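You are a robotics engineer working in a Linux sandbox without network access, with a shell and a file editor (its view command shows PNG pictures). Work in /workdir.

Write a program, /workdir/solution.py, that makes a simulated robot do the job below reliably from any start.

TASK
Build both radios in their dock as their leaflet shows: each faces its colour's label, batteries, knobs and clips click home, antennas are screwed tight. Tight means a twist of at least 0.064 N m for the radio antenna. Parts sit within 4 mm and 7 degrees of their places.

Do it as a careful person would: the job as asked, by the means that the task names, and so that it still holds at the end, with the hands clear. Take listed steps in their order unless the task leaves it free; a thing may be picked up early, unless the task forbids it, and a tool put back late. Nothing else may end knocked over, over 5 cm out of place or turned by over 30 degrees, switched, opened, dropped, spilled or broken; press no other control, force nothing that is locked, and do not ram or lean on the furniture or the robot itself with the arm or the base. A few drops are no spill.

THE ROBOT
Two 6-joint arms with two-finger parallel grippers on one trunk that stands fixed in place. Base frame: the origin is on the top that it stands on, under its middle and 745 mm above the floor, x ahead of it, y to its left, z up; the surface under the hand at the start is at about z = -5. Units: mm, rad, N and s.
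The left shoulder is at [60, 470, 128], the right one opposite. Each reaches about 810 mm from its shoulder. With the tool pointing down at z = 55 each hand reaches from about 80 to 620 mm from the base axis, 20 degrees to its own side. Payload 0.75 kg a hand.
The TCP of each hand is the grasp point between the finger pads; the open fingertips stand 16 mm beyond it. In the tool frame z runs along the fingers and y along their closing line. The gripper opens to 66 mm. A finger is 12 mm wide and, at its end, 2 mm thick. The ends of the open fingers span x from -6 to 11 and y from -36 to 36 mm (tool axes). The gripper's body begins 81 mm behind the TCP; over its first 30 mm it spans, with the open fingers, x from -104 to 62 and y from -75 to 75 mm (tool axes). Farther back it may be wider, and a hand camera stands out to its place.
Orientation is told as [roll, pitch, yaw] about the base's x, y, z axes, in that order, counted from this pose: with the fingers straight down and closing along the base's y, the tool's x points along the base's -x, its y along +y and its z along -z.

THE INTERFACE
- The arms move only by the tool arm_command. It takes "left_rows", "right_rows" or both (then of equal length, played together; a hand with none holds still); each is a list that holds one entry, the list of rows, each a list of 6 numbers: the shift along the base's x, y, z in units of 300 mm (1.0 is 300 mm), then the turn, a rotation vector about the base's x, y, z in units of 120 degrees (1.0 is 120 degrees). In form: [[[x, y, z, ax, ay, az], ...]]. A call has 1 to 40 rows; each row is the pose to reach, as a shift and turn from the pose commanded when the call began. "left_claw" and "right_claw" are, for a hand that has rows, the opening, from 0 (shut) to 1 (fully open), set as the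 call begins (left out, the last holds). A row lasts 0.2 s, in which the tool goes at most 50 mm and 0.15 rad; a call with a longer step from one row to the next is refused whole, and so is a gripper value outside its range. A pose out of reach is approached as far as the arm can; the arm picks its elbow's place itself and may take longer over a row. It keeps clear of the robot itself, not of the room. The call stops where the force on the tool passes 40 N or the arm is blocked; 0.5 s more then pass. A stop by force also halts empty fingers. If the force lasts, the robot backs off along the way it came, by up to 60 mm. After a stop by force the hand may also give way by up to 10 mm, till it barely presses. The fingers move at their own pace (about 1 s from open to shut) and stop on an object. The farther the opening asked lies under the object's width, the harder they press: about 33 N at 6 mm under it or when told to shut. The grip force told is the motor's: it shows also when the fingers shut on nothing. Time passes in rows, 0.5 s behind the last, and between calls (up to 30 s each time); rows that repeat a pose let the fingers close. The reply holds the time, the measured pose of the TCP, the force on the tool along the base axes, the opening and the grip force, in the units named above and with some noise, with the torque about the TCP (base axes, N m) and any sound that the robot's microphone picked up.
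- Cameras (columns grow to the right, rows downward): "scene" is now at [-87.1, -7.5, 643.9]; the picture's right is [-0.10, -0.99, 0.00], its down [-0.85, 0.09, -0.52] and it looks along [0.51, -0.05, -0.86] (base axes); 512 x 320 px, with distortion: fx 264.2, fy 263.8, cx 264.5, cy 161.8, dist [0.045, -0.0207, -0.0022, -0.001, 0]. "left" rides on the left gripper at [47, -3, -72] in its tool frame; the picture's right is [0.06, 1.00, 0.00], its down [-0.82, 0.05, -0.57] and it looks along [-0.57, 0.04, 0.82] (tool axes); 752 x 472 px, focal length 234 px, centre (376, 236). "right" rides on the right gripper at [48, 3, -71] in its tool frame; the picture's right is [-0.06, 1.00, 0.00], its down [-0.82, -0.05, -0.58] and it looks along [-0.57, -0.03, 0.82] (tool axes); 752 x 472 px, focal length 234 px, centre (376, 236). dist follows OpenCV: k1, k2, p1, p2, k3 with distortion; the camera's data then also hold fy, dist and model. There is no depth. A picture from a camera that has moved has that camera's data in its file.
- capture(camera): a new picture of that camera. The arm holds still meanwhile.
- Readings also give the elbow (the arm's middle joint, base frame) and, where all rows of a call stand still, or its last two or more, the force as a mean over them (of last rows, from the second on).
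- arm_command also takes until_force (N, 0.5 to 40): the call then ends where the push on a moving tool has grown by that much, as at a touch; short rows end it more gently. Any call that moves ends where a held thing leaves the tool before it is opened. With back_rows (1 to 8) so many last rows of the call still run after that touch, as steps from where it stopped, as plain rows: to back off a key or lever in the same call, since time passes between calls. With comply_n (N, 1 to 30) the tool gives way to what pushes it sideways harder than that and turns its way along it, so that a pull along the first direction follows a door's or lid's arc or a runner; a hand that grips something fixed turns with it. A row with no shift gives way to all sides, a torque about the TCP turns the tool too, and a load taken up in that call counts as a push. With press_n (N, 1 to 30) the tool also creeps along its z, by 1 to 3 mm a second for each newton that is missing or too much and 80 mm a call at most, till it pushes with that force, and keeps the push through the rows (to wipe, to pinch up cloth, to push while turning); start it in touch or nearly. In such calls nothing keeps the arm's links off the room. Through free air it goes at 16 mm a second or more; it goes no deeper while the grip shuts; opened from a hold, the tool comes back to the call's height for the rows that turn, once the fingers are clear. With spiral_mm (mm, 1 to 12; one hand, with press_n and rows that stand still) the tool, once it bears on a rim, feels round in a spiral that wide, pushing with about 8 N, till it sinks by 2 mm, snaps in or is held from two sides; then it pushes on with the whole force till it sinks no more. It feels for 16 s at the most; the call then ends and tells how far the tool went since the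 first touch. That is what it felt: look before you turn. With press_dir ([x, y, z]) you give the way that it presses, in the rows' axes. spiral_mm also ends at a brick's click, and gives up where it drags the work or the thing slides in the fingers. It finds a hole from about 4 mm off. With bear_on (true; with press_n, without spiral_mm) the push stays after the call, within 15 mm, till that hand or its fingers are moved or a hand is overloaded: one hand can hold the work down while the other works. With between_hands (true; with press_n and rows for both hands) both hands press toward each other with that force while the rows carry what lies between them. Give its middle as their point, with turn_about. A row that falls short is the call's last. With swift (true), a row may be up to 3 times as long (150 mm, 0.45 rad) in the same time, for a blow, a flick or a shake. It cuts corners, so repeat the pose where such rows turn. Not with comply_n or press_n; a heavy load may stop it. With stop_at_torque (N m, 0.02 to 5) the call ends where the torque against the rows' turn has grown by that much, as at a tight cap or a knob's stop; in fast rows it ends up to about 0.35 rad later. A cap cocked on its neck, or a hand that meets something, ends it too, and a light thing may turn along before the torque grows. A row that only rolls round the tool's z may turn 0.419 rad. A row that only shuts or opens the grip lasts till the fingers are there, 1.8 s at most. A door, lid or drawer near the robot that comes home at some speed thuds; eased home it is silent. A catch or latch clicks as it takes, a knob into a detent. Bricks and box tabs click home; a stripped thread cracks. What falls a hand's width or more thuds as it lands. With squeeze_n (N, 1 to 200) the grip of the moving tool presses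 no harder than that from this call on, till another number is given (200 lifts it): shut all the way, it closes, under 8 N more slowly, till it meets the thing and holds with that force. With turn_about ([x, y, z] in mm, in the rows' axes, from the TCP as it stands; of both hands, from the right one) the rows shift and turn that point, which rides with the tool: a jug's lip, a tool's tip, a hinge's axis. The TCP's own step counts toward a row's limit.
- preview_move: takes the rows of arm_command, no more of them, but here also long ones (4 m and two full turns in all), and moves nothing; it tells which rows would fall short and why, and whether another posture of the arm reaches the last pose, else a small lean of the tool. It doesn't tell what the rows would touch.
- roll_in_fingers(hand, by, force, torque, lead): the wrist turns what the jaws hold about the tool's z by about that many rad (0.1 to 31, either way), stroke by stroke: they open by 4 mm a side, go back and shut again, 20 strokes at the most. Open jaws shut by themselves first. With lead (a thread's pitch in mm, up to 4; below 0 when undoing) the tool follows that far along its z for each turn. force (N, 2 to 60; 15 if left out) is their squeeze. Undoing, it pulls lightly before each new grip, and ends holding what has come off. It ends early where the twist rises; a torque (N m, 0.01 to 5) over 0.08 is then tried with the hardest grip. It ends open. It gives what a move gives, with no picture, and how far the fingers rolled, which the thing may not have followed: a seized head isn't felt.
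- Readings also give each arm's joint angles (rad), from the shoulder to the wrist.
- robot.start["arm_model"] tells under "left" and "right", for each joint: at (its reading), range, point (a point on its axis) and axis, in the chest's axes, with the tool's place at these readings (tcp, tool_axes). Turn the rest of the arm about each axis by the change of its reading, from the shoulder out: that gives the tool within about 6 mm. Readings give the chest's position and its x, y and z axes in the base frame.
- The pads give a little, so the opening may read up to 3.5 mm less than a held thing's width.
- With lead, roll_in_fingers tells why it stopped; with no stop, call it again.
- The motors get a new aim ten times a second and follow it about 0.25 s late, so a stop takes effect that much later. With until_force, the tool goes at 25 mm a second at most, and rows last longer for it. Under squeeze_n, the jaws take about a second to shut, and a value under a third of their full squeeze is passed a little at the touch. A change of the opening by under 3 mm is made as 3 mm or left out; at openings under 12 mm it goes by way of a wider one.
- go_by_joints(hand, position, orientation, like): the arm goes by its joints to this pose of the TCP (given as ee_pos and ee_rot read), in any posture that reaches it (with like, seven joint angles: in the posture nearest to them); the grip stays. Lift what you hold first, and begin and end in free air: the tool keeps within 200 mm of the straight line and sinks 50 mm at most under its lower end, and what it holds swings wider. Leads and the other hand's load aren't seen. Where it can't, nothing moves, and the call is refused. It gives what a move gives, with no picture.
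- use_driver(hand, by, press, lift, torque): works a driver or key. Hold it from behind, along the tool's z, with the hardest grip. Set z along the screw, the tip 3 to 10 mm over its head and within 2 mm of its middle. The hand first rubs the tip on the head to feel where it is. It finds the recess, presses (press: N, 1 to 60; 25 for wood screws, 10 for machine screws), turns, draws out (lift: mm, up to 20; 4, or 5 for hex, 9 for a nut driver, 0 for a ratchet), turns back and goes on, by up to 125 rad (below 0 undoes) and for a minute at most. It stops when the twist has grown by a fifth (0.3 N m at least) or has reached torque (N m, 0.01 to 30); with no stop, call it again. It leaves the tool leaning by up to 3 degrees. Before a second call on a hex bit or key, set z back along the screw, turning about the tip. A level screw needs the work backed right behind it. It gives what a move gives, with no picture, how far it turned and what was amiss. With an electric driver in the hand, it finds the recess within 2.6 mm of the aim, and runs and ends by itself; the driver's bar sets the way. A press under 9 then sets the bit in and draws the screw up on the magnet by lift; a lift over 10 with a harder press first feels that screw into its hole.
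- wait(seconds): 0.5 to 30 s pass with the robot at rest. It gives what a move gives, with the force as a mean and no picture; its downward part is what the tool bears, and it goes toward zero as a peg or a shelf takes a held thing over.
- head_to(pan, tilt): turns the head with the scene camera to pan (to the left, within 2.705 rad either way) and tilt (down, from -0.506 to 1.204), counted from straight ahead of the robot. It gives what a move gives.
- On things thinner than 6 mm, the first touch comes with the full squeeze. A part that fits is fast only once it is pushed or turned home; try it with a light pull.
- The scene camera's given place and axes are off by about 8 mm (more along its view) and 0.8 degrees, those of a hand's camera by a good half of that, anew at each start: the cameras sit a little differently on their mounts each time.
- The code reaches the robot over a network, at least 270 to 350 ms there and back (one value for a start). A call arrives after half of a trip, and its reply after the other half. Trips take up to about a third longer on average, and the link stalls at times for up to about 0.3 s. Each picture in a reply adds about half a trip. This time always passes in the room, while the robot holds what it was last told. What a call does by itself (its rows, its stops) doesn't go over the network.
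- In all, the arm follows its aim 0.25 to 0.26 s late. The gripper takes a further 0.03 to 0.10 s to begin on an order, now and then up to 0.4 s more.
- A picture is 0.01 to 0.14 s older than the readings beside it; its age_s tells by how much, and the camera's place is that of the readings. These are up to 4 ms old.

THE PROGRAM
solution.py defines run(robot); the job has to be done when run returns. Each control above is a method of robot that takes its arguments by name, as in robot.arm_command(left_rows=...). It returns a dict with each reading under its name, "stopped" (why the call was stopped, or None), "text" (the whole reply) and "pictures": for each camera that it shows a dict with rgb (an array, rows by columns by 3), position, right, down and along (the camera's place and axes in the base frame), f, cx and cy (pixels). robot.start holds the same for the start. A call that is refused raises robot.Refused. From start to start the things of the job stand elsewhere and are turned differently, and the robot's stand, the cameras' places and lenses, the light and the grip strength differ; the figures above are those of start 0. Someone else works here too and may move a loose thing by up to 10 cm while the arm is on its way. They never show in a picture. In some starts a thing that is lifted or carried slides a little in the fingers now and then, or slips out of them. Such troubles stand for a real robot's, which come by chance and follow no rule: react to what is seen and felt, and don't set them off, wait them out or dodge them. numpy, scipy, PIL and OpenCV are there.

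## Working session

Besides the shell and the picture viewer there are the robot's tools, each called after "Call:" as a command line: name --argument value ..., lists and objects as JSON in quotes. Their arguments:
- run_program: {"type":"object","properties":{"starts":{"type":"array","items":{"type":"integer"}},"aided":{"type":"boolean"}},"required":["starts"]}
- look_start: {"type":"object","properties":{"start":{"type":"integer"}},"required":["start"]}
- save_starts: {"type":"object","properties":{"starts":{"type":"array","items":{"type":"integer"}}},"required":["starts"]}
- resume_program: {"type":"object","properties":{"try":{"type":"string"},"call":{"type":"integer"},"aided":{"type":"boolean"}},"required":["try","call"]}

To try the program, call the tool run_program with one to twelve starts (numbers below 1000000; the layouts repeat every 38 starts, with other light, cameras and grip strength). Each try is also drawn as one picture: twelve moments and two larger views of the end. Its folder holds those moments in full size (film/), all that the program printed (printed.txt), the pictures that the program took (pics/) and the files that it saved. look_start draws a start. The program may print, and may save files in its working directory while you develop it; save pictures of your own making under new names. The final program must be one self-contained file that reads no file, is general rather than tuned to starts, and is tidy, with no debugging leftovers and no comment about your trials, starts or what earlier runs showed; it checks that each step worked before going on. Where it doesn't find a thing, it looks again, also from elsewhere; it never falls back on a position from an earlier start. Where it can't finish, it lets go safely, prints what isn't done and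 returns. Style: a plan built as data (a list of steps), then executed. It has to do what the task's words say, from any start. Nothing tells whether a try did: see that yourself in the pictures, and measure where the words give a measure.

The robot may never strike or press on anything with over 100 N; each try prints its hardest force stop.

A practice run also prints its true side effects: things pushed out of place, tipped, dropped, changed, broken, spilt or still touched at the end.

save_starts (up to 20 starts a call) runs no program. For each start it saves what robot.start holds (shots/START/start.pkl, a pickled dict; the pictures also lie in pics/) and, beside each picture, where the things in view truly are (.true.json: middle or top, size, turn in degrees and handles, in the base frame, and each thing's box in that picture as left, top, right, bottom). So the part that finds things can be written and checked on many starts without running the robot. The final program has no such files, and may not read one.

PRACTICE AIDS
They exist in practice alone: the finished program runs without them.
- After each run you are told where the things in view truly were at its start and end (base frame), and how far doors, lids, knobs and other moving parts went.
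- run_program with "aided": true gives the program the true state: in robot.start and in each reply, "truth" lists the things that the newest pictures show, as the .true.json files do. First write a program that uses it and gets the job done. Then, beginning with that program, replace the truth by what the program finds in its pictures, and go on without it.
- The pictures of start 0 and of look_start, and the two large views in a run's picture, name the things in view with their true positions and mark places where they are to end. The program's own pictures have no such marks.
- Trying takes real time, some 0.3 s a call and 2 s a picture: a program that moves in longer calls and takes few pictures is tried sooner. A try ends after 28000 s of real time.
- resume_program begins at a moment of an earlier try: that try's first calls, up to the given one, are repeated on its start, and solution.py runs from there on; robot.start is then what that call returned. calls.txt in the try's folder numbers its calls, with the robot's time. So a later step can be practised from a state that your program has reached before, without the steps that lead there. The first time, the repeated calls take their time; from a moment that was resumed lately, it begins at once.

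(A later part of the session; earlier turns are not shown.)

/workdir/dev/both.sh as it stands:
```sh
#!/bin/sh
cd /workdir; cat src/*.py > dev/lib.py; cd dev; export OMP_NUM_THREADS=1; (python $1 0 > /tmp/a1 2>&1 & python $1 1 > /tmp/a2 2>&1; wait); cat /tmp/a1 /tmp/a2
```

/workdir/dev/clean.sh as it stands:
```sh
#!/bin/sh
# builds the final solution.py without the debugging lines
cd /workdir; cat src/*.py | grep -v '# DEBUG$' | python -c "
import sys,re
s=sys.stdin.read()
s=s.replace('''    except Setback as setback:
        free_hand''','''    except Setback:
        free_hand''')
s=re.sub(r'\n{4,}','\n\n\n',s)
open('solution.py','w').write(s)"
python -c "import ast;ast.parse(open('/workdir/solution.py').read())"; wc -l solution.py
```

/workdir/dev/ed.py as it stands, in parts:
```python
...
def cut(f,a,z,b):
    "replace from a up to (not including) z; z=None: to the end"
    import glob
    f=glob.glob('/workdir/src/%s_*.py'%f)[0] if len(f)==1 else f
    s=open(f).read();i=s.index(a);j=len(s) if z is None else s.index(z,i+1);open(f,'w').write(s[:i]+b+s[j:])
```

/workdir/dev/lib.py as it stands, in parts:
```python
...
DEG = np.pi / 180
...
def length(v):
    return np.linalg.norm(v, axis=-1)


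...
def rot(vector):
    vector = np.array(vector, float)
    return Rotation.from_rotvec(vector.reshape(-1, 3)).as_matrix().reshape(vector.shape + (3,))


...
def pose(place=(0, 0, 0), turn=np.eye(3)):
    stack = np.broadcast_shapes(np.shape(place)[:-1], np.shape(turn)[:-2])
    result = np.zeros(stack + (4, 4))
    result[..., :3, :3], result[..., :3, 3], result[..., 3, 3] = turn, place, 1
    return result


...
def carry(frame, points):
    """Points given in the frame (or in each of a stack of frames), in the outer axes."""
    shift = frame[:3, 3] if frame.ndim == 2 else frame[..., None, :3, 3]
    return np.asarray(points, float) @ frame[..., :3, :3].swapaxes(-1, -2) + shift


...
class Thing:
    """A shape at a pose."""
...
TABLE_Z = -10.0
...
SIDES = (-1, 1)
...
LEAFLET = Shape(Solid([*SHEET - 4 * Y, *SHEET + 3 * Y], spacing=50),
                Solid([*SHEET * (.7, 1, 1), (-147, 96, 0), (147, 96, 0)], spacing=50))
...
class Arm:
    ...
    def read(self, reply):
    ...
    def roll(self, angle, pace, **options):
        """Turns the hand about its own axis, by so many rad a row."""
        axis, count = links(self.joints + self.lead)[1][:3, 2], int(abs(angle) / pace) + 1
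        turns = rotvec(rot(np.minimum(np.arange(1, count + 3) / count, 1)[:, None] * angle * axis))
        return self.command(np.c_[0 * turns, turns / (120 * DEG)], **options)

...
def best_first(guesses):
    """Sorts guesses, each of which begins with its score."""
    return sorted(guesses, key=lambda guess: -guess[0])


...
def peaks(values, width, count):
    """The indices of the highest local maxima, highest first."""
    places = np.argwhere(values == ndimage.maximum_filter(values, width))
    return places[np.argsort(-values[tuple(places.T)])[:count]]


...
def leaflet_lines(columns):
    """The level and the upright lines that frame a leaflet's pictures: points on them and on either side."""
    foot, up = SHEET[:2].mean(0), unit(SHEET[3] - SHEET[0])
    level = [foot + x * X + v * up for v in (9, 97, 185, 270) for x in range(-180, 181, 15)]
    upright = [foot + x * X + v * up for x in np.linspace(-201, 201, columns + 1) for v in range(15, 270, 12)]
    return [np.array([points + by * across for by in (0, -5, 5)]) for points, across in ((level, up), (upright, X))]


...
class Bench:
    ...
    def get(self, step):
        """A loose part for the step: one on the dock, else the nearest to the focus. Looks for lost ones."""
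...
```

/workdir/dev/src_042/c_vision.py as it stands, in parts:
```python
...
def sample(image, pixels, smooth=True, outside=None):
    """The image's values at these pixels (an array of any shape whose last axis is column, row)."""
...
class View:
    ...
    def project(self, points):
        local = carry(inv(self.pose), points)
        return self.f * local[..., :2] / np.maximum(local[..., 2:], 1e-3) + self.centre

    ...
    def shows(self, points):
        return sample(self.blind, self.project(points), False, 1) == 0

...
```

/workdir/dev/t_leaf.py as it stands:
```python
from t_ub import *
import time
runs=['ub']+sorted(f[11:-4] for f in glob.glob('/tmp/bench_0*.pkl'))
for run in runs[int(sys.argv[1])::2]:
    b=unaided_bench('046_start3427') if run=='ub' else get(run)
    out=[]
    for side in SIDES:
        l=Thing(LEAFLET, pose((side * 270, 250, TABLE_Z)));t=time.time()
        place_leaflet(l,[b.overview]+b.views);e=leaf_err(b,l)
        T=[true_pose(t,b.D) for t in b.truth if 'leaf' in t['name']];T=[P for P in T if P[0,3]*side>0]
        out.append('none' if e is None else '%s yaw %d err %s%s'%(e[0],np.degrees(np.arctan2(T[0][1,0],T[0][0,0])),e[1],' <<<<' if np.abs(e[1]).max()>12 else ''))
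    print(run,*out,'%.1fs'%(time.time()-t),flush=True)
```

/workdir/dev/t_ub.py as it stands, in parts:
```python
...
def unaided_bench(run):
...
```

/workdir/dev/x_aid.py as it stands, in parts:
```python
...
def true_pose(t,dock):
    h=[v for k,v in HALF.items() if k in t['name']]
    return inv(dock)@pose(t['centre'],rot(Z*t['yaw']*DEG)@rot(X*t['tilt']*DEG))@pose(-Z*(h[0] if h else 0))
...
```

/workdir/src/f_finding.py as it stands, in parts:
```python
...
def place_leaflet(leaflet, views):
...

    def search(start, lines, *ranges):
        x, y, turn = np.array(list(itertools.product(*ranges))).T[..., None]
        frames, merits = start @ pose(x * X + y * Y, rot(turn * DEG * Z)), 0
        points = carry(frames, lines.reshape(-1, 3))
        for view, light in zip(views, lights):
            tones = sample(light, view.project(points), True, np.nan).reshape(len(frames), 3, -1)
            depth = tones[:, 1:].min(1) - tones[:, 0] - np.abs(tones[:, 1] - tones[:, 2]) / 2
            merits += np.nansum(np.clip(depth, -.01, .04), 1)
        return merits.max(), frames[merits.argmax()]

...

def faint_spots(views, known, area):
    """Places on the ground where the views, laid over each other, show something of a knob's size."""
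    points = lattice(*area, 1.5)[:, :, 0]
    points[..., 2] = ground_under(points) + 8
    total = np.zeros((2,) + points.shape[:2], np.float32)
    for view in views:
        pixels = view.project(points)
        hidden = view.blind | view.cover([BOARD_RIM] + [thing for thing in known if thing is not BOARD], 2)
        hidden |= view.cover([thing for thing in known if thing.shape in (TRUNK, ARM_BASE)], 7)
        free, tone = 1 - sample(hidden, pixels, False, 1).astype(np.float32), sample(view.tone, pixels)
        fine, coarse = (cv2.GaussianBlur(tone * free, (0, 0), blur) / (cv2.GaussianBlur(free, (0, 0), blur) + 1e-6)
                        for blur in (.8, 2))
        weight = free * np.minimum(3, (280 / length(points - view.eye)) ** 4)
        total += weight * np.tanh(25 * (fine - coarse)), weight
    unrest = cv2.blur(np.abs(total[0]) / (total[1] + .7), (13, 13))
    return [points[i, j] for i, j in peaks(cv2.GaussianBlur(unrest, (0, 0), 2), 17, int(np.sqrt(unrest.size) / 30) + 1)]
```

```bash
cd /workdir && grep -n "tone" src/c_vision.py; cat > dev/t_leaf3.py <<'EOF'
from t_ub import *
import time
def place2(leaflet, views, PAPER, NP=4):
    views = sorted(views, key=lambda view: -view.shows(carry(leaflet.pose, LEAFLET.points)).sum())[:10]
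    lights = [np.where(view.blind, np.nan, view.tone).astype(np.float32) for view in views]

    def search(start, lines, count, *ranges):
        x, y, turn = np.array(np.meshgrid(*ranges, indexing="ij")).reshape(3, -1, 1)
        frames, merits = start @ pose(x * X + y * Y, rot(turn * DEG * Z)), 0
        points = carry(frames, lines.reshape(-1, 3))
        for view, light in zip(views, lights):
            tones = sample(light, view.project(points), True, np.nan).reshape(len(frames), 3, -1)
            paper = tones[:, 1:]
            depth = paper.min(1) - tones[:, 0] - np.ptp(paper, axis=1) / 2
            if PAPER:
                depth -= PAPER*np.abs(paper-np.roll(paper,1,2)).max(1)
            merits += np.nansum(np.clip(depth, -.01, .04), 1)
        grid = merits.reshape([len(r) for r in ranges])
        return [(grid[tuple(k)], frames[np.ravel_multi_index(k, grid.shape)]) for k in peaks(grid, 7, count)]

    found = []
    for _, rough in search(leaflet.pose, leaflet_lines(1)[0], NP, (0,), range(-40, 121, 2), np.arange(-15, 15, .7)):
      for columns in (3, 4, 5):
        lines = np.hstack(leaflet_lines(columns))
        for _, frame in search(rough, lines, 2, range(-80, 81, 2), (-3, 0, 3), (0,)):
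            found += search(frame, lines, 1, range(-3, 4), range(-4, 5), np.arange(-1, 1.1, .25))
    found=best_first(found)
    leaflet.pose = found[0][1]
    return found
runs=['ub']+sorted(f[11:-4] for f in glob.glob('/tmp/bench_0*.pkl'))
for run in runs[int(sys.argv[1])::2]:
    b=unaided_bench('046_start3427') if run=='ub' else get(run)
    out=[]
    for side in SIDES:
      T=[true_pose(t,b.D) for t in b.truth if 'leaf' in t['name']];T=[P for P in T if P[0,3]*side>0][0]
      for PAPER in (0,.3,1):
        l=Thing(LEAFLET, pose((side * 270, 250, TABLE_Z)));t=time.time()
        F=place2(l,[b.overview]+b.views,PAPER)
        good=[m for m,f in F if length((f-T)[:2,3])<14];bad=[m for m,f in F if length((f-T)[:2,3])>=25]
        out.append('%.1f/%.1f%s'%(max(good+[-9]),max(bad),'<<' if max(good+[-9])<max(bad) else ''))
      out.append('|')
    print(run[2:],*out,'%.1fs'%(time.time()-t),flush=True)
EOF
sh dev/both.sh t_leaf3.py
```

```text
100:        """At each pixel, the cosine and the sine of twice the direction in which the tone changes sharply."""
101:        down, right = np.gradient(self.tone - cv2.GaussianBlur(self.tone, (0, 0), 2))
105:    def tone(self):
111:        shown = np.median(self.rgb[self.tone >= np.percentile(self.tone[self.blind == 0], 70)], 0)
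 -0.0/-1.0 -1.8/-1.9 -9.0/-2.5<< | 3.0/1.4 1.1/-0.9 -0.4/-2.0 | 3.0s
9_start1 0.4/-0.3 -9.0/-3.4<< -9.0/-4.7<< | 2.9/-0.3 0.9/-1.6 -0.8/-2.1 | 3.2s
9_start3 1.2/0.4 -1.1/-1.7 -2.3/-2.8 | 4.6/1.6 2.0/-1.1 -0.5/-3.5 | 3.2s
9_start6 3.7/2.5 1.0/0.2 -1.3/-1.1<< | 5.6/3.1 3.0/0.6 1.0/-1.7 | 3.6s
9_start8 4.0/2.9 0.3/-0.3 -2.6/-2.8 | 4.9/2.6 1.9/-0.3 -0.9/-2.5 | 3.4s
0_start15 7.2/5.8 1.7/0.9 -2.0/-2.5 | 3.7/2.5 1.3/-0.0 -0.6/-1.9 | 3.4s
0_start20 5.3/4.2 1.5/0.9 -1.4/-1.8 | 3.1/-1.1 -0.1/-3.8 -2.0/-4.5 | 3.7s
0_start29 2.1/1.0 -2.0/-2.2 -3.5/-3.9 | 9.4/6.3 5.8/3.0 2.6/-0.0 | 3.2s
0_start36 3.5/3.0 0.5/0.2 -2.1/-1.9<< | 10.4/7.2 6.9/3.7 3.5/0.3 | 3.2s
2_start11 3.2/1.8 0.3/-0.5 -2.0/-2.4 | 2.1/0.1 0.5/-1.6 -1.6/-2.7 | 3.5s
2_start14 2.6/1.3 -0.8/-1.4 -2.7/-3.2 | 8.0/5.1 4.9/2.1 1.8/-0.3 | 3.8s
2_start18 3.7/2.3 -0.2/-1.8 -3.2/-3.8 | 6.9/4.0 4.5/1.9 2.1/0.4 | 3.6s
2_start9 1.9/0.8 0.1/-1.1 -1.9/-2.2 | 5.4/1.8 2.6/-1.2 0.2/-3.2 | 3.4s
3_start16 2.2/0.6 -0.8/-1.5 -3.2/-2.7<< | 5.3/3.5 3.0/1.1 0.4/-1.1 | 3.7s
3_start18 3.6/3.0 -0.3/-0.5 -2.7/-3.0 | 7.2/2.9 4.2/1.0 1.1/-1.1 | 3.5s
3_start22 5.5/3.9 1.1/0.1 -2.1/-2.9 | 5.7/2.9 2.8/0.0 0.5/-2.0 | 3.3s
3_start29 1.0/-0.5 -2.7/-3.1 -4.0/-4.1 | 9.0/4.9 5.5/1.8 2.2/-1.2 | 3.3s
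5_start30 9.5/8.0 3.4/2.8 -0.9/-1.3 | 8.8/4.7 5.9/1.7 2.9/-0.8 | 3.6s
7_start39 2.1/1.7 -0.9/-1.1 -2.9/-3.0 | 5.0/3.1 2.6/0.3 0.4/-1.5 | 3.2s
8_start46 3.7/2.9 0.6/0.2 -1.5/-1.5 | 2.0/0.1 -0.0/-1.8 -1.9/-2.9 | 3.4s
9_start0 6.9/6.2 2.4/2.2 -0.6/-0.8 | 5.4/3.5 2.6/0.2 0.1/-2.4 | 3.0s
9_start2 6.4/3.5 1.9/-0.3 -1.4/-3.1 | 3.2/1.1 0.4/-1.7 -1.8/-3.8 | 3.1s
9_start4 3.8/2.0 0.8/-0.3 -1.9/-2.6 | 9.6/5.9 6.3/3.0 3.2/0.4 | 3.2s
9_start7 3.7/2.2 -0.9/-2.1 -3.6/-4.1 | 8.1/5.7 4.7/1.7 1.5/-1.3 | 3.6s
0_start13 2.3/1.5 -0.7/-0.8 -2.9/-2.4<< | 2.2/0.7 0.3/-1.5 -1.4/-2.7 | 3.3s
0_start16 2.3/1.3 -0.5/-1.4 -2.1/-3.1 | 6.5/3.5 3.8/0.8 1.0/-1.4 | 3.3s
0_start26 3.3/2.5 -0.4/-1.3 -2.9/-3.4 | 7.5/4.7 4.7/1.9 1.8/-0.1 | 3.7s
0_start34 -1.1/-0.6<< 0.1/-1.3 -2.1/-2.1 | 5.3/2.3 3.3/0.1 0.9/-1.7 | 3.2s
2_start10 4.4/2.8 1.3/0.1 -1.3/-2.1 | 6.4/1.5 3.3/-0.9 0.8/-2.4 | 3.1s
2_start12 2.8/2.2 -0.3/-0.8 -2.8/-3.2 | 5.4/2.0 2.5/0.0 -0.1/-1.8 | 3.6s
2_start17 5.1/3.1 1.4/0.3 -1.2/-1.2 | 4.2/2.0 1.6/-0.3 -0.2/-1.7 | 3.7s
2_start19 3.9/2.1 0.4/-1.0 -2.1/-3.2 | 6.0/4.0 3.1/0.9 0.6/-1.5 | 3.6s
3_start13 2.4/1.1 -0.1/-1.0 -9.0/-2.7<< | 6.6/3.3 3.0/-0.0 0.2/-2.4 | 3.4s
3_start17 3.9/2.9 0.2/-0.9 -2.5/-3.2 | 6.6/4.0 3.7/1.1 1.1/-1.5 | 3.6s
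3_start21 2.8/0.8 -1.3/-2.8 -4.1/-5.3 | 5.5/2.8 2.6/-0.2 -0.5/-2.1 | 3.6s
3_start26 6.6/5.6 2.7/2.0 -0.3/-0.5 | 4.4/1.3 2.0/-1.3 -0.4/-2.9 | 3.3s
3_start36 3.1/2.4 1.0/0.5 -0.6/-1.2 | 5.3/2.2 3.3/-0.1 1.0/-1.6 | 3.2s
6_start25 4.3/3.4 1.6/1.2 -0.2/-0.4 | 2.5/0.6 0.2/-1.8 -1.4/-3.5 | 3.4s
7_start62 3.7/3.2 0.2/0.2<< -1.7/-1.9 | 1.6/0.7 -0.0/-1.4 -1.5/-2.6 | 3.3s
9_start48 1.6/1.0 -0.4/-0.8 -2.1/-2.0<< | 1.1/-0.6 -1.3/-3.4 -3.3/-4.9 | 3.5s
```

```bash
cd /workdir && python - <<'EOF'
s=open('dev/t_leaf3.py').read()
s=s.replace("""            if PAPER:
                depth -= PAPER*np.abs(paper-np.roll(paper,1,2)).max(1)
            merits += np.nansum(np.clip(depth, -.01, .04), 1)""","""            if PAPER[0]:
                depth -= PAPER[0]*np.abs(paper-np.roll(paper,1,2)).max(1)
            merits += np.nansum(np.clip(depth, PAPER[1], .04)+PAPER[2], 1)""").replace("for PAPER in (0,.3,1)","for PAPER in ((0,-.01,.004),(.3,-.01,.006),(.3,0,-.001))")
open('dev/t_leaf3.py','w').write(s)
EOF
sh dev/both.sh t_leaf3.py
```

```text
 2.6/1.1 1.7/0.9 2.4/2.0 | 5.4/4.2 4.3/3.0 4.2/3.5 | 3.3s
9_start1 4.0/3.2 2.4/1.7 3.3/2.8 | 5.4/2.9 4.5/2.6 4.4/3.3 | 3.3s
9_start3 4.0/3.0 2.7/2.0 3.3/2.7 | 7.6/5.4 6.2/4.2 6.0/4.8 | 3.4s
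9_start6 6.4/4.9 4.8/3.5 4.9/3.7 | 8.2/6.3 6.6/5.0 6.0/5.1 | 3.5s
9_start8 7.2/6.1 4.8/4.1 5.0/4.4 | 8.4/7.0 6.9/5.4 6.7/6.0 | 3.5s
0_start15 11.6/10.2 7.9/7.2 8.0/7.5 | 6.2/5.7 4.9/4.5 4.7/4.7 | 3.5s
0_start20 8.8/8.0 6.4/6.2 6.5/6.4 | 6.6/3.1 4.9/1.5 5.2/3.0 | 3.7s
0_start29 5.8/4.6 3.2/2.9 4.0/3.7 | 13.1/10.8 10.9/9.4 9.9/9.2 | 3.3s
0_start36 6.5/6.0 4.6/4.4 4.8/4.5 | 14.1/11.6 12.1/9.9 10.9/9.6 | 4.0s
2_start11 6.0/4.4 4.2/3.1 4.3/3.5 | 4.3/2.8 3.4/2.3 3.4/2.8 | 3.6s
2_start14 6.3/4.8 4.3/3.1 4.9/3.8 | 11.1/8.9 9.2/7.5 8.3/7.3 | 3.6s
2_start18 7.6/6.4 5.3/4.1 5.8/5.0 | 9.8/7.1 8.7/6.1 8.0/6.1 | 3.9s
2_start9 4.6/3.3 3.8/2.3 4.0/2.9 | 8.5/5.6 7.1/4.2 6.7/4.7 | 3.8s
3_start16 5.5/3.5 3.8/2.7 4.2/3.3 | 8.1/6.8 6.9/5.7 6.3/5.8 | 3.7s
3_start18 7.1/6.5 4.7/4.3 5.1/4.8 | 10.8/7.2 9.3/6.0 8.6/6.0 | 3.7s
3_start22 9.5/7.6 6.7/5.4 6.8/5.7 | 8.7/6.7 7.0/5.4 6.6/5.7 | 3.8s
3_start29 4.6/3.0 3.3/1.9 4.1/2.9 | 12.4/9.1 10.4/7.9 9.5/8.0 | 3.7s
5_start30 14.0/12.3 9.8/8.8 9.6/8.8 | 12.2/9.0 10.7/7.7 9.8/7.9 | 3.9s
7_start39 5.2/4.9 3.4/3.3 4.4/3.9 | 7.9/6.7 6.6/5.4 6.2/5.6 | 3.9s
8_start46 6.4/5.4 4.4/3.7 4.5/4.0 | 4.7/3.3 3.7/2.2 3.8/2.9 | 3.5s
9_start0 10.6/9.8 7.7/7.2 7.6/7.1 | 8.7/7.5 7.3/5.8 7.0/6.2 | 3.1s
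9_start2 9.8/7.1 6.8/4.7 6.5/5.0 | 6.5/5.2 5.2/4.1 5.3/5.0 | 3.3s
9_start4 6.8/4.7 5.0/3.4 5.0/3.7 | 12.5/9.5 10.4/8.1 9.2/7.8 | 3.3s
9_start7 7.6/6.3 4.7/3.6 5.1/4.4 | 12.0/10.5 10.3/8.5 9.5/8.5 | 3.5s
0_start13 5.3/4.3 3.6/3.0 3.9/3.4 | 4.8/4.1 4.0/3.3 4.2/3.9 | 3.6s
0_start16 5.5/4.5 3.9/3.2 4.3/3.8 | 9.3/7.1 7.8/5.9 7.1/6.0 | 3.6s
0_start26 6.7/6.0 4.5/3.7 4.9/4.3 | 10.1/8.0 8.4/6.4 7.5/6.3 | 3.7s
0_start34 5.0/3.4 3.5/1.8 3.6/2.3 | 7.9/5.5 6.9/4.5 6.4/4.8 | 3.3s
2_start10 8.3/6.5 6.8/5.3 7.0/5.7 | 9.4/5.2 7.6/4.4 7.1/5.0 | 3.9s
2_start12 5.9/5.5 4.2/3.9 4.5/4.4 | 8.0/5.2 6.3/4.2 5.8/4.6 | 3.8s
2_start17 8.1/5.7 5.6/3.9 5.6/4.2 | 6.8/5.0 5.2/4.0 5.0/4.4 | 3.5s
2_start19 7.5/5.6 5.5/3.8 5.8/4.4 | 9.2/7.9 7.7/6.4 7.3/6.6 | 3.6s
3_start13 4.7/3.4 3.2/2.2 3.3/2.6 | 10.3/7.8 8.3/6.6 7.9/7.0 | 3.7s
3_start17 7.5/6.4 5.2/4.2 5.4/4.6 | 9.6/7.9 7.9/6.5 7.2/6.6 | 3.6s
3_start21 7.2/5.1 4.9/3.3 5.7/4.4 | 8.6/6.9 7.1/5.4 6.8/5.8 | 3.9s
3_start26 9.7/8.4 7.0/5.9 6.7/5.7 | 7.3/4.8 6.0/3.7 5.6/4.3 | 3.6s
3_start36 5.3/4.8 4.0/3.7 3.9/3.7 | 7.9/5.4 6.8/4.3 6.3/4.6 | 4.0s
6_start25 7.1/5.8 5.6/4.4 5.5/4.5 | 5.8/4.7 4.9/3.8 5.0/4.5 | 3.9s
7_start62 6.7/6.2 4.3/4.5<< 4.5/4.7<< | 4.0/3.6 3.2/2.6 3.2/3.1 | 3.7s
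9_start48 4.1/3.2 3.0/2.2 3.3/2.7 | 5.1/4.3 4.4/3.2 4.4/4.0 | 3.7s
```

```bash
cd /workdir && cat dev/ed.py && cd dev && python - <<'EOF'
from ed import *
cut('f','    def search(start, lines, *ranges):','def faint_spots','''    def search(start, lines, count, *ranges):
        x, y, turn = np.array(list(itertools.product(*ranges))).T[..., None]
        frames, merits = start @ pose(x * X + y * Y, rot(turn * DEG * Z)), 0
        points, sizes = carry(frames, lines.reshape(-1, 3)), [len(steps) for steps in ranges]
        for view, light in zip(views, lights):
            tones = sample(light, view.project(points), True, np.nan).reshape(len(frames), 3, -1)
            depth = tones[:, 1:].min(1) - tones[:, 0] - np.abs(tones[:, 1] - tones[:, 2]) / 2
            merits += np.nansum(np.clip(depth, -.01, .04) + .004, 1)  # clutter scores about as much as no sight
        return [(merits[k], frames[k]) for k in np.ravel_multi_index(peaks(merits.reshape(sizes), 7, count).T, sizes)]

    found = []
    for _, rough in search(leaflet.pose, leaflet_lines(1)[0], 4, (0,), range(-40, 121, 2), np.arange(-15, 15, .7)):
        for columns in (3, 4, 5):
            lines = np.hstack(leaflet_lines(columns))
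            for _, frame in search(rough, lines, 2, range(-80, 81, 2), (-3, 0, 3), (0,)):
                found += search(frame, lines, 1, range(-3, 4), range(-4, 5), np.arange(-1, 1.1, .25))
    _, leaflet.pose = best_first(found)[0]


''')
EOF
cd .. && sed -n '/^def place_leaflet/,/^def faint/p' src/f_finding.py && sh dev/both.sh t_leaf.py | awk '{print}' | grep -c '<<<<'; cat /tmp/a1 /tmp/a2 | head -8;  cat /tmp/a1 /tmp/a2 | wc -l
```

```text
def sub(f,a,b,c=1):
    import glob
    f=glob.glob('/workdir/src/%s_*.py'%f)[0] if len(f)==1 else f
    s=open(f).read();assert a in s,(f,a);open(f,'w').write(s.replace(a,b,c))
def cut(f,a,z,b):
    "replace from a up to (not including) z; z=None: to the end"
    import glob
    f=glob.glob('/workdir/src/%s_*.py'%f)[0] if len(f)==1 else f
    s=open(f).read();i=s.index(a);j=len(s) if z is None else s.index(z,i+1);open(f,'w').write(s[:i]+b+s[j:])
def place_leaflet(leaflet, views):
    """Moves a leaflet to where the views show the thin lines of its grid."""
    views = sorted(views, key=lambda view: -view.shows(carry(leaflet.pose, LEAFLET.points)).sum())[:10]
    lights = [np.where(view.blind, np.nan, view.tone).astype(np.float32) for view in views]

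    def search(start, lines, count, *ranges):
        x, y, turn = np.array(list(itertools.product(*ranges))).T[..., None]
        frames, merits = start @ pose(x * X + y * Y, rot(turn * DEG * Z)), 0
        points, sizes = carry(frames, lines.reshape(-1, 3)), [len(steps) for steps in ranges]
        for view, light in zip(views, lights):
            tones = sample(light, view.project(points), True, np.nan).reshape(len(frames), 3, -1)
            depth = tones[:, 1:].min(1) - tones[:, 0] - np.abs(tones[:, 1] - tones[:, 2]) / 2
            merits += np.nansum(np.clip(depth, -.01, .04) + .004, 1)  # clutter scores about as much as no sight
        return [(merits[k], frames[k]) for k in np.ravel_multi_index(peaks(merits.reshape(sizes), 7, count).T, sizes)]

    found = []
    for _, rough in search(leaflet.pose, leaflet_lines(1)[0], 4, (0,), range(-40, 121, 2), np.arange(-15, 15, .7)):
        for columns in (3, 4, 5):
            lines = np.hstack(leaflet_lines(columns))
            for _, frame in search(rough, lines, 2, range(-80, 81, 2), (-3, 0, 3), (0,)):
                found += search(frame, lines, 1, range(-3, 4), range(-4, 5), np.arange(-1, 1.1, .25))
    _, leaflet.pose = best_first(found)[0]


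def faint_spots(views, known, area):
0
ub [-231.  336.] yaw 3 err [-1. -3. -1.] [247. 298.] yaw 3 err [ 0. -0.  0.] 3.5s
029_start1 [-225.  318.] yaw 0 err [-2. -4.  0.] [261. 279.] yaw 7 err [ 0. -1. -0.] 3.5s
029_start3 [-225.  314.] yaw 0 err [ 0. -4. -1.] [227. 287.] yaw 3 err [-0. -2.  0.] 3.5s
029_start6 [-225.  314.] yaw 0 err [ 0. -0. -0.] [252. 301.] yaw -2 err [-1. -0.  1.] 3.3s
029_start8 [-226.  314.] yaw 0 err [-0. -2. -0.] [262. 280.] yaw 1 err [-0. -2.  0.] 3.3s
030_start15 [-225.  314.] yaw 0 err [-1. -0. -0.] [306. 312.] yaw 2 err [1. 0. 0.] 3.2s
030_start20 [-225.  313.] yaw 0 err [ 0. -2. -1.] [218. 288.] yaw -1 err [ 1. -1. -0.] 3.2s
030_start29 [-225.  314.] yaw 0 err [-1. -1. -0.] [273. 269.] yaw -1 err [ 0. -1.  0.] 3.1s
40
```

```bash
cd /workdir && sh dev/clean.sh; awk 'length>120' solution.py; python dev/un.py; wc -l solution.py; cp solution.py dev/final_047.py.txt; diff dev/final_046.py.txt solution.py | head -50
```

```text
2115 solution.py
unused {'_'}
undefined set()
set_down {'bench'}
screw_tight {'home'}
2115 solution.py
1189c1189
<     def search(start, lines, *ranges):
---
>     def search(start, lines, count, *ranges):
1192c1192
<         points = carry(frames, lines.reshape(-1, 3))
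---
>         points, sizes = carry(frames, lines.reshape(-1, 3)), [len(steps) for steps in ranges]
1196,1197c1196,1197
<             merits += np.nansum(np.clip(depth, -.01, .04), 1)
<         return merits.max(), frames[merits.argmax()]
---
>             merits += np.nansum(np.clip(depth, -.01, .04) + .004, 1)  # clutter scores about as much as no sight
>         return [(merits[k], frames[k]) for k in np.ravel_multi_index(peaks(merits.reshape(sizes), 7, count).T, sizes)]
1199,1203c1199,1204
<     found, (_, rough) = [], search(leaflet.pose, leaflet_lines(1)[0], (0,), range(-40, 121, 2), np.arange(-15, 15, .7))
<     for columns in (3, 4, 5):
<         lines = np.hstack(leaflet_lines(columns))
<         _, frame = search(rough, lines, range(-80, 81, 2), (-3, 0, 3), (0,))
<         found.append(search(frame, lines, range(-3, 4), range(-4, 5), np.arange(-1, 1.1, .25)))
---
>     found = []
>     for _, rough in search(leaflet.pose, leaflet_lines(1)[0], 4, (0,), range(-40, 121, 2), np.arange(-15, 15, .7)):
>         for columns in (3, 4, 5):
>             lines = np.hstack(leaflet_lines(columns))
>             for _, frame in search(rough, lines, 2, range(-80, 81, 2), (-3, 0, 3), (0,)):
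>                 found += search(frame, lines, 1, range(-3, 4), range(-4, 5), np.arange(-1, 1.1, .25))
```

Call:
run_program --starts '[3427,3434,3435,3436,3437,3438,3439,3440]'

```text
start 3427: the program ran to its end; ended at 1932 s after 904 calls; force stops 0; side effects: none; picture: runs/048_start3427/film.png
truly, at the start (base frame, mm): yellow radio body middle [385.0, 282.0, 16.0], turned -76.0 degrees; blue radio body middle [453.0, 40.0, 17.0], turned 126.0 degrees; battery pack middle [162.0, 164.0, 15.0], turned -153.0 degrees; grey channel knob middle [434.0, -86.0, 4.0], turned 31.0 degrees; red volume knob middle [109.0, 171.0, 16.0], turned -122.0 degrees; belt clip middle [98.0, 216.0, 11.0], turned 176.0 degrees; radio antenna middle [243.0, 353.0, 50.0], turned -76.0 degrees; battery pack middle [201.0, -166.0, 15.0], turned -123.0 degrees; grey channel knob middle [251.0, -206.0, 14.0], turned 2.0 degrees; red volume knob middle [450.0, -143.0, 4.0], turned 106.0 degrees; belt clip middle [278.0, -355.0, 11.0], turned 31.0 degrees; radio antenna middle [416.0, -315.0, 50.0], turned -76.0 degrees; twin radio dock middle [262.0, 1.0, 28.0], turned -76.0 degrees; white parts board middle [271.0, 4.0, 33.0], turned -76.0 degrees; sauce pump leaflet middle [529.0, 309.0, 130.0], turned -72.0 degrees; radio leaflet middle [612.0, -163.0, 130.0], turned -72.0 degrees
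truly, at the end (base frame, mm): yellow radio body middle [249.0, 50.0, 86.0], turned -78.0 degrees; blue radio body middle [274.0, -47.0, 86.0], turned -77.0 degrees; battery pack middle [260.0, 52.0, 92.0], turned -78.0 degrees; grey channel knob middle [241.0, 47.0, 148.0], turned -20.0 degrees; red volume knob middle [245.0, 29.0, 146.0], turned -108.0 degrees; belt clip middle [262.0, 53.0, 111.0], turned -78.0 degrees; radio antenna middle [236.0, 67.0, 180.0], turned -46.0 degrees; battery pack middle [284.0, -45.0, 92.0], turned -77.0 degrees; grey channel knob middle [265.0, -50.0, 148.0], turned -94.0 degrees; red volume knob middle [270.0, -68.0, 146.0], turned 134.0 degrees; belt clip middle [287.0, -44.0, 111.0], turned -78.0 degrees; radio antenna middle [261.0, -31.0, 180.0], turned 58.0 degrees; sauce pump leaflet middle [530.0, 309.0, 130.0], turned -72.0 degrees
Setback: the grey knob lies the other way round.
Setback: the red knob lies the other way round.
Setback: the part is not in the fingers.
Setback: the antenna is not where it was.
Setback: the antenna has turned in the fingers.
An antenna is tight at 0.143 N m.
An antenna is tight at 0.147 N m.
Both radios are built.

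start 3434: the program ran to its end; ended at 1485 s after 675 calls; force stops 0; side effects: none; picture: runs/048_start3434/film.png
truly, at the start (base frame, mm): yellow radio body middle [237.0, 472.0, 14.0], turned -163.0 degrees; blue radio body middle [89.0, -332.0, 22.0], turned -65.0 degrees; battery pack middle [185.0, 266.0, 11.0], turned -42.0 degrees; grey channel knob middle [194.0, 148.0, 11.0], turned -178.0 degrees; red volume knob middle [314.0, 170.0, 12.0], turned 127.0 degrees; belt clip middle [332.0, 310.0, 7.0], turned 129.0 degrees; radio antenna middle [377.0, 362.0, 46.0], turned -94.0 degrees; battery pack middle [179.0, -246.0, 12.0], turned -105.0 degrees; grey channel knob middle [164.0, 32.0, 5.0], turned 136.0 degrees; red volume knob middle [376.0, -41.0, 12.0], turned 110.0 degrees; belt clip middle [375.0, 10.0, 7.0], turned 24.0 degrees; radio antenna middle [332.0, -326.0, 46.0], turned -94.0 degrees; radio leaflet middle [564.0, -278.0, 126.0], turned -88.0 degrees; twin radio dock middle [284.0, 22.0, 25.0], turned -94.0 degrees
truly, at the end (base frame, mm): yellow radio body middle [287.0, 73.0, 83.0], turned -95.0 degrees; blue radio body middle [281.0, -27.0, 83.0], turned -96.0 degrees; battery pack middle [298.0, 72.0, 89.0], turned -94.0 degrees; grey channel knob middle [278.0, 73.0, 145.0], turned -1.0 degrees; red volume knob middle [276.0, 54.0, 142.0], turned -38.0 degrees; belt clip middle [300.0, 72.0, 107.0], turned -94.0 degrees; radio antenna middle [280.0, 93.0, 176.0], turned -50.0 degrees; battery pack middle [291.0, -28.0, 89.0], turned -96.0 degrees; grey channel knob middle [272.0, -27.0, 145.0], turned -118.0 degrees; red volume knob middle [270.0, -46.0, 142.0], turned 93.0 degrees; belt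 clip middle [294.0, -29.0, 107.0], turned -96.0 degrees; radio antenna middle [274.0, -8.0, 176.0], turned -80.0 degrees; radio leaflet middle [564.0, -278.0, 126.0], turned -88.0 degrees
An antenna is tight at 0.118 N m.
An antenna is tight at 0.101 N m.
Both radios are built.

start 3435: the program ran to its end; ended at 1507 s after 666 calls; force stops 0; side effects: none; picture: runs/048_start3435/film.png
truly, at the start (base frame, mm): yellow radio body middle [63.0, 181.0, 12.0], turned -30.0 degrees; blue radio body middle [529.0, -308.0, 32.0], turned 103.0 degrees; battery pack middle [369.0, 120.0, 10.0], turned 97.0 degrees; grey channel knob middle [112.0, 172.0, -1.0], turned -174.0 degrees; red volume knob middle [306.0, 214.0, 11.0], turned 14.0 degrees; belt clip middle [363.0, 162.0, 0.0], turned 98.0 degrees; radio antenna middle [277.0, 346.0, 45.0], turned -78.0 degrees; battery pack middle [160.0, -28.0, 8.0], turned 92.0 degrees; grey channel knob middle [200.0, -130.0, 9.0], turned -128.0 degrees; red volume knob middle [381.0, 82.0, 11.0], turned -122.0 degrees; belt clip middle [403.0, -141.0, 6.0], turned -126.0 degrees; radio antenna middle [418.0, -330.0, 45.0], turned -78.0 degrees; sauce pump leaflet middle [540.0, 278.0, 125.0], turned -78.0 degrees; radio leaflet middle [647.0, -242.0, 125.0], turned -76.0 degrees
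truly, at the end (base frame, mm): yellow radio body middle [269.0, 43.0, 81.0], turned -80.0 degrees; blue radio body middle [288.0, -56.0, 81.0], turned -78.0 degrees; battery pack middle [279.0, 45.0, 87.0], turned -79.0 degrees; grey channel knob middle [260.0, 40.0, 143.0], turned 100.0 degrees; red volume knob middle [263.0, 22.0, 141.0], turned 83.0 degrees; belt clip middle [282.0, 45.0, 106.0], turned -80.0 degrees; radio antenna middle [257.0, 60.0, 175.0], turned -6.0 degrees; battery pack middle [298.0, -54.0, 87.0], turned -78.0 degrees; grey channel knob middle [280.0, -58.0, 143.0], turned 171.0 degrees; red volume knob middle [284.0, -77.0, 141.0], turned -164.0 degrees; belt clip middle [301.0, -53.0, 106.0], turned -78.0 degrees; radio antenna middle [276.0, -39.0, 175.0], turned -153.0 degrees; sauce pump leaflet middle [540.0, 278.0, 125.0], turned -78.0 degrees
An antenna is tight at 0.168 N m.
An antenna is tight at 0.136 N m.
Both radios are built.

start 3436: the program ran to its end; ended at 1390 s after 619 calls; force stops 0; side effects: none; picture: runs/048_start3436/film.png
truly, at the start (base frame, mm): yellow radio body middle [402.0, 100.0, 60.0], turned -80.0 degrees; blue radio body middle [166.0, 74.0, 60.0], turned -158.0 degrees; battery pack middle [354.0, 74.0, 9.0], turned 4.0 degrees; grey channel knob middle [272.0, 233.0, 8.0], turned -122.0 degrees; red volume knob middle [209.0, 235.0, 9.0], turned -80.0 degrees; belt clip middle [351.0, 317.0, 4.0], turned 10.0 degrees; radio antenna middle [317.0, 379.0, 43.0], turned -86.0 degrees; battery pack middle [388.0, -86.0, 9.0], turned 50.0 degrees; grey channel knob middle [205.0, -179.0, 8.0], turned -119.0 degrees; red volume knob middle [249.0, -291.0, 9.0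], turned 28.0 degrees; belt clip middle [257.0, -344.0, -2.0], turned -10.0 degrees; radio antenna middle [370.0, -309.0, 43.0], turned -86.0 degrees; twin radio dock middle [274.0, 30.0, 22.0], turned -86.0 degrees; white parts board middle [284.0, 31.0, 27.0], turned -86.0 degrees; radio leaflet middle [568.0, -194.0, 123.0], turned -88.0 degrees; sauce pump leaflet middle [569.0, 279.0, 123.0], turned -86.0 degrees
truly, at the end (base frame, mm): yellow radio body middle [269.0, 80.0, 80.0], turned -87.0 degrees; blue radio body middle [277.0, -20.0, 80.0], turned -88.0 degrees; battery pack middle [280.0, 80.0, 86.0], turned -87.0 degrees; grey channel knob middle [260.0, 78.0, 142.0], turned 68.0 degrees; red volume knob middle [261.0, 60.0, 139.0], turned -97.0 degrees; belt clip middle [282.0, 80.0, 104.0], turned -87.0 degrees; radio antenna middle [260.0, 98.0, 173.0], turned -11.0 degrees; battery pack middle [288.0, -19.0, 86.0], turned -88.0 degrees; grey channel knob middle [268.0, -21.0, 142.0], turned 123.0 degrees; red volume knob middle [269.0, -40.0, 139.0], turned -122.0 degrees; belt clip middle [290.0, -19.0, 104.0], turned -88.0 degrees; radio antenna middle [267.0, -1.0, 173.0], turned 122.0 degrees; sauce pump leaflet middle [569.0, 279.0, 123.0], turned -86.0 degrees
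An antenna is tight at 0.150 N m.
An antenna is tight at 0.174 N m.
Both radios are built.

start 3437: the program ran to its end; ended at 1581 s after 680 calls; force stops 0; side effects: none; picture: runs/048_start3437/film.png
truly, at the start (base frame, mm): yellow radio body middle [347.0, -61.0, 61.0], turned -51.0 degrees; blue radio body middle [0.0, -98.0, 9.0], turned 92.0 degrees; battery pack middle [331.0, 238.0, 10.0], turned 89.0 degrees; grey channel knob middle [260.0, 159.0, 10.0], turned -160.0 degrees; red volume knob middle [143.0, 191.0, 11.0], turned -141.0 degrees; belt clip middle [120.0, 61.0, 2.0], turned 162.0 degrees; radio antenna middle [314.0, 358.0, 45.0], turned -91.0 degrees; battery pack middle [159.0, -330.0, 10.0], turned 169.0 degrees; grey channel knob middle [342.0, -137.0, 10.0], turned -81.0 degrees; red volume knob middle [140.0, -207.0, 11.0], turned 6.0 degrees; belt clip middle [251.0, -261.0, 15.0], turned -115.0 degrees; radio antenna middle [298.0, -332.0, 45.0], turned -91.0 degrees; sauce pump leaflet middle [555.0, 232.0, 125.0], turned -91.0 degrees; twin radio dock middle [236.0, 15.0, 23.0], turned -91.0 degrees; white parts board middle [246.0, 15.0, 28.0], turned -91.0 degrees; radio leaflet middle [512.0, -306.0, 125.0], turned -96.0 degrees
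truly, at the end (base frame, mm): yellow radio body middle [237.0, 65.0, 81.0], turned -93.0 degrees; blue radio body middle [235.0, -35.0, 81.0], turned -93.0 degrees; battery pack middle [248.0, 64.0, 87.0], turned -93.0 degrees; grey channel knob middle [228.0, 64.0, 144.0], turned -12.0 degrees; red volume knob middle [227.0, 46.0, 141.0], turned -36.0 degrees; belt clip middle [250.0, 64.0, 106.0], turned -93.0 degrees; radio antenna middle [229.0, 84.0, 175.0], turned -138.0 degrees; battery pack middle [245.0, -36.0, 87.0], turned -94.0 degrees; grey channel knob middle [226.0, -35.0, 144.0], turned 69.0 degrees; red volume knob middle [225.0, -54.0, 141.0], turned -95.0 degrees; belt clip middle [248.0, -36.0, 106.0], turned -94.0 degrees; radio antenna middle [227.0, -16.0, 175.0], turned -109.0 degrees; radio leaflet middle [512.0, -306.0, 125.0], turned -96.0 degrees; sauce pump leaflet middle [555.0, 232.0, 125.0], turned -91.0 degrees
Setback: the right arm was stopped in row 6 (right hand): the held thing left the tool; the commanded pose is now the measured one.
Setback: the right arm was stopped in row 5 (right hand): the held thing left the tool; the commanded pose is now the measured one.
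Setback: the right arm was stopped in row 5 (right hand): the held thing left the tool; the commanded pose is now the measured one.
Setback: the red knob is not where it was.
An antenna is tight at 0.153 N m.
An antenna is tight at 0.120 N m.
Both radios are built.

start 3438: the program ran to its end; ended at 1854 s after 770 calls; force stops 0; side effects: none; picture: runs/048_start3438/film.png
truly, at the start (base frame, mm): yellow radio body middle [320.0, 133.0, 68.0], turned 103.0 degrees; blue radio body middle [365.0, -367.0, 68.0], turned 15.0 degrees; battery pack middle [192.0, 333.0, 17.0], turned -52.0 degrees; grey channel knob middle [260.0, 251.0, 20.0], turned -32.0 degrees; red volume knob middle [96.0, 346.0, 6.0], turned -172.0 degrees; belt clip middle [120.0, 196.0, 13.0], turned 76.0 degrees; radio antenna middle [241.0, 320.0, 52.0], turned -76.0 degrees; battery pack middle [420.0, -108.0, 16.0], turned 118.0 degrees; grey channel knob middle [235.0, -302.0, 16.0], turned -41.0 degrees; red volume knob middle [359.0, -21.0, 18.0], turned 154.0 degrees; belt clip middle [449.0, -160.0, 13.0], turned -71.0 degrees; twin radio dock middle [259.0, -32.0, 30.0], turned -76.0 degrees; white parts board middle [269.0, -29.0, 35.0], turned -76.0 degrees; sauce pump leaflet middle [507.0, 265.0, 132.0], turned -76.0 degrees; radio leaflet middle [610.0, -162.0, 132.0], turned -75.0 degrees
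truly, at the end (base frame, mm): yellow radio body middle [247.0, 17.0, 88.0], turned -78.0 degrees; blue radio body middle [271.0, -81.0, 88.0], turned -75.0 degrees; battery pack middle [258.0, 20.0, 94.0], turned -77.0 degrees; grey channel knob middle [238.0, 14.0, 150.0], turned -170.0 degrees; red volume knob middle [242.0, -4.0, 148.0], turned -18.0 degrees; belt clip middle [259.0, 20.0, 113.0], turned -78.0 degrees; radio antenna middle [234.0, 34.0, 182.0], turned -152.0 degrees; battery pack middle [281.0, -78.0, 94.0], turned -76.0 degrees; grey channel knob middle [262.0, -84.0, 150.0], turned -98.0 degrees; red volume knob middle [267.0, -102.0, 148.0], turned 64.0 degrees; belt clip middle [284.0, -77.0, 113.0], turned -76.0 degrees; radio antenna middle [257.0, -65.0, 182.0], turned -136.0 degrees; sauce pump leaflet middle [507.0, 265.0, 132.0], turned -76.0 degrees
An antenna is tight at 0.128 N m.
An antenna is tight at 0.133 N m.
Both radios are built.

start 3439: the program ran to its end; ended at 1370 s after 590 calls; force stops 0; side effects: none; picture: runs/048_start3439/film.png
truly, at the start (base frame, mm): yellow radio body middle [377.0, 256.0, 68.0], turned -164.0 degrees; blue radio body middle [443.0, -116.0, 68.0], turned -124.0 degrees; battery pack middle [172.0, 25.0, 17.0], turned 110.0 degrees; grey channel knob middle [296.0, 111.0, 16.0], turned -70.0 degrees; red volume knob middle [214.0, -85.0, 18.0], turned 61.0 degrees; belt clip middle [418.0, 8.0, 13.0], turned -147.0 degrees; radio antenna middle [304.0, 325.0, 52.0], turned -80.0 degrees; battery pack middle [454.0, -190.0, 17.0], turned 179.0 degrees; grey channel knob middle [383.0, -57.0, 16.0], turned 63.0 degrees; red volume knob middle [462.0, -352.0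, 18.0], turned 37.0 degrees; belt clip middle [251.0, -325.0, 13.0], turned -175.0 degrees; radio antenna middle [424.0, -355.0, 52.0], turned -80.0 degrees; twin radio dock middle [295.0, -27.0, 30.0], turned -80.0 degrees; white parts board middle [305.0, -26.0, 35.0], turned -80.0 degrees; sauce pump leaflet middle [565.0, 249.0, 132.0], turned -80.0 degrees; radio leaflet middle [618.0, -237.0, 132.0], turned -81.0 degrees
truly, at the end (base frame, mm): yellow radio body middle [286.0, 22.0, 88.0], turned -82.0 degrees; blue radio body middle [303.0, -77.0, 88.0], turned -80.0 degrees; battery pack middle [297.0, 24.0, 94.0], turned -82.0 degrees; grey channel knob middle [277.0, 20.0, 151.0], turned -49.0 degrees; red volume knob middle [280.0, 1.0, 148.0], turned 147.0 degrees; belt clip middle [299.0, 24.0, 113.0], turned -82.0 degrees; radio antenna middle [275.0, 40.0, 182.0], turned -97.0 degrees; battery pack middle [313.0, -76.0, 94.0], turned -80.0 degrees; grey channel knob middle [294.0, -80.0, 151.0], turned -97.0 degrees; red volume knob middle [297.0, -98.0, 148.0], turned -84.0 degrees; belt clip middle [316.0, -75.0, 113.0], turned -81.0 degrees; radio antenna middle [291.0, -60.0, 182.0], turned 56.0 degrees; sauce pump leaflet middle [565.0, 249.0, 132.0], turned -80.0 degrees
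Setback: the grey knob is not where it was.
An antenna is tight at 0.130 N m.
An antenna is tight at 0.144 N m.
Both radios are built.

start 3440: the program ran to its end; ended at 1614 s after 703 calls; force stops 0; side effects: none; picture: runs/048_start3440/film.png
truly, at the start (base frame, mm): yellow radio body middle [473.0, -136.0, 57.0], turned 19.0 degrees; blue radio body middle [373.0, 32.0, 63.0], turned 15.0 degrees; battery pack middle [239.0, 155.0, 12.0], turned 129.0 degrees; grey channel knob middle [215.0, -183.0, 11.0], turned 60.0 degrees; red volume knob middle [291.0, 201.0, 12.0], turned -147.0 degrees; belt clip middle [132.0, 250.0, 5.0], turned 108.0 degrees; radio antenna middle [284.0, 322.0, 46.0], turned -81.0 degrees; battery pack middle [369.0, -90.0, 12.0], turned -172.0 degrees; grey channel knob middle [281.0, -409.0, 11.0], turned 25.0 degrees; red volume knob middle [178.0, -3.0, 12.0], turned 109.0 degrees; belt clip middle [351.0, -324.0, 7.0], turned -164.0 degrees; radio antenna middle [395.0, -359.0, 46.0], turned -81.0 degrees; twin radio dock middle [270.0, -30.0, 25.0], turned -81.0 degrees; white parts board middle [280.0, -28.0, 30.0], turned -81.0 degrees; radio leaflet middle [590.0, -199.0, 126.0], turned -82.0 degrees; sauce pump leaflet middle [543.0, 243.0, 126.0], turned -81.0 degrees
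truly, at the end (base frame, mm): yellow radio body middle [262.0, 20.0, 83.0], turned -83.0 degrees; blue radio body middle [278.0, -79.0, 83.0], turned -83.0 degrees; battery pack middle [272.0, 21.0, 89.0], turned -83.0 degrees; grey channel knob middle [253.0, 18.0, 145.0], turned -97.0 degrees; red volume knob middle [256.0, -1.0, 142.0], turned -179.0 degrees; belt clip middle [275.0, 21.0, 107.0], turned -82.0 degrees; radio antenna middle [251.0, 37.0, 176.0], turned 22.0 degrees; battery pack middle [290.0, -78.0, 89.0], turned -83.0 degrees; grey channel knob middle [270.0, -81.0, 145.0], turned -87.0 degrees; red volume knob middle [272.0, -100.0, 142.0], turned -150.0 degrees; belt clip middle [291.0, -77.0, 107.0], turned -82.0 degrees; radio antenna middle [267.0, -61.0, 176.0], turned -159.0 degrees; sauce pump leaflet middle [543.0, 243.0, 126.0], turned -81.0 degrees
Setback: the grey knob lies the other way round.
An antenna is tight at 0.124 N m.
An antenna is tight at 0.110 N m.
Both radios are built.
```

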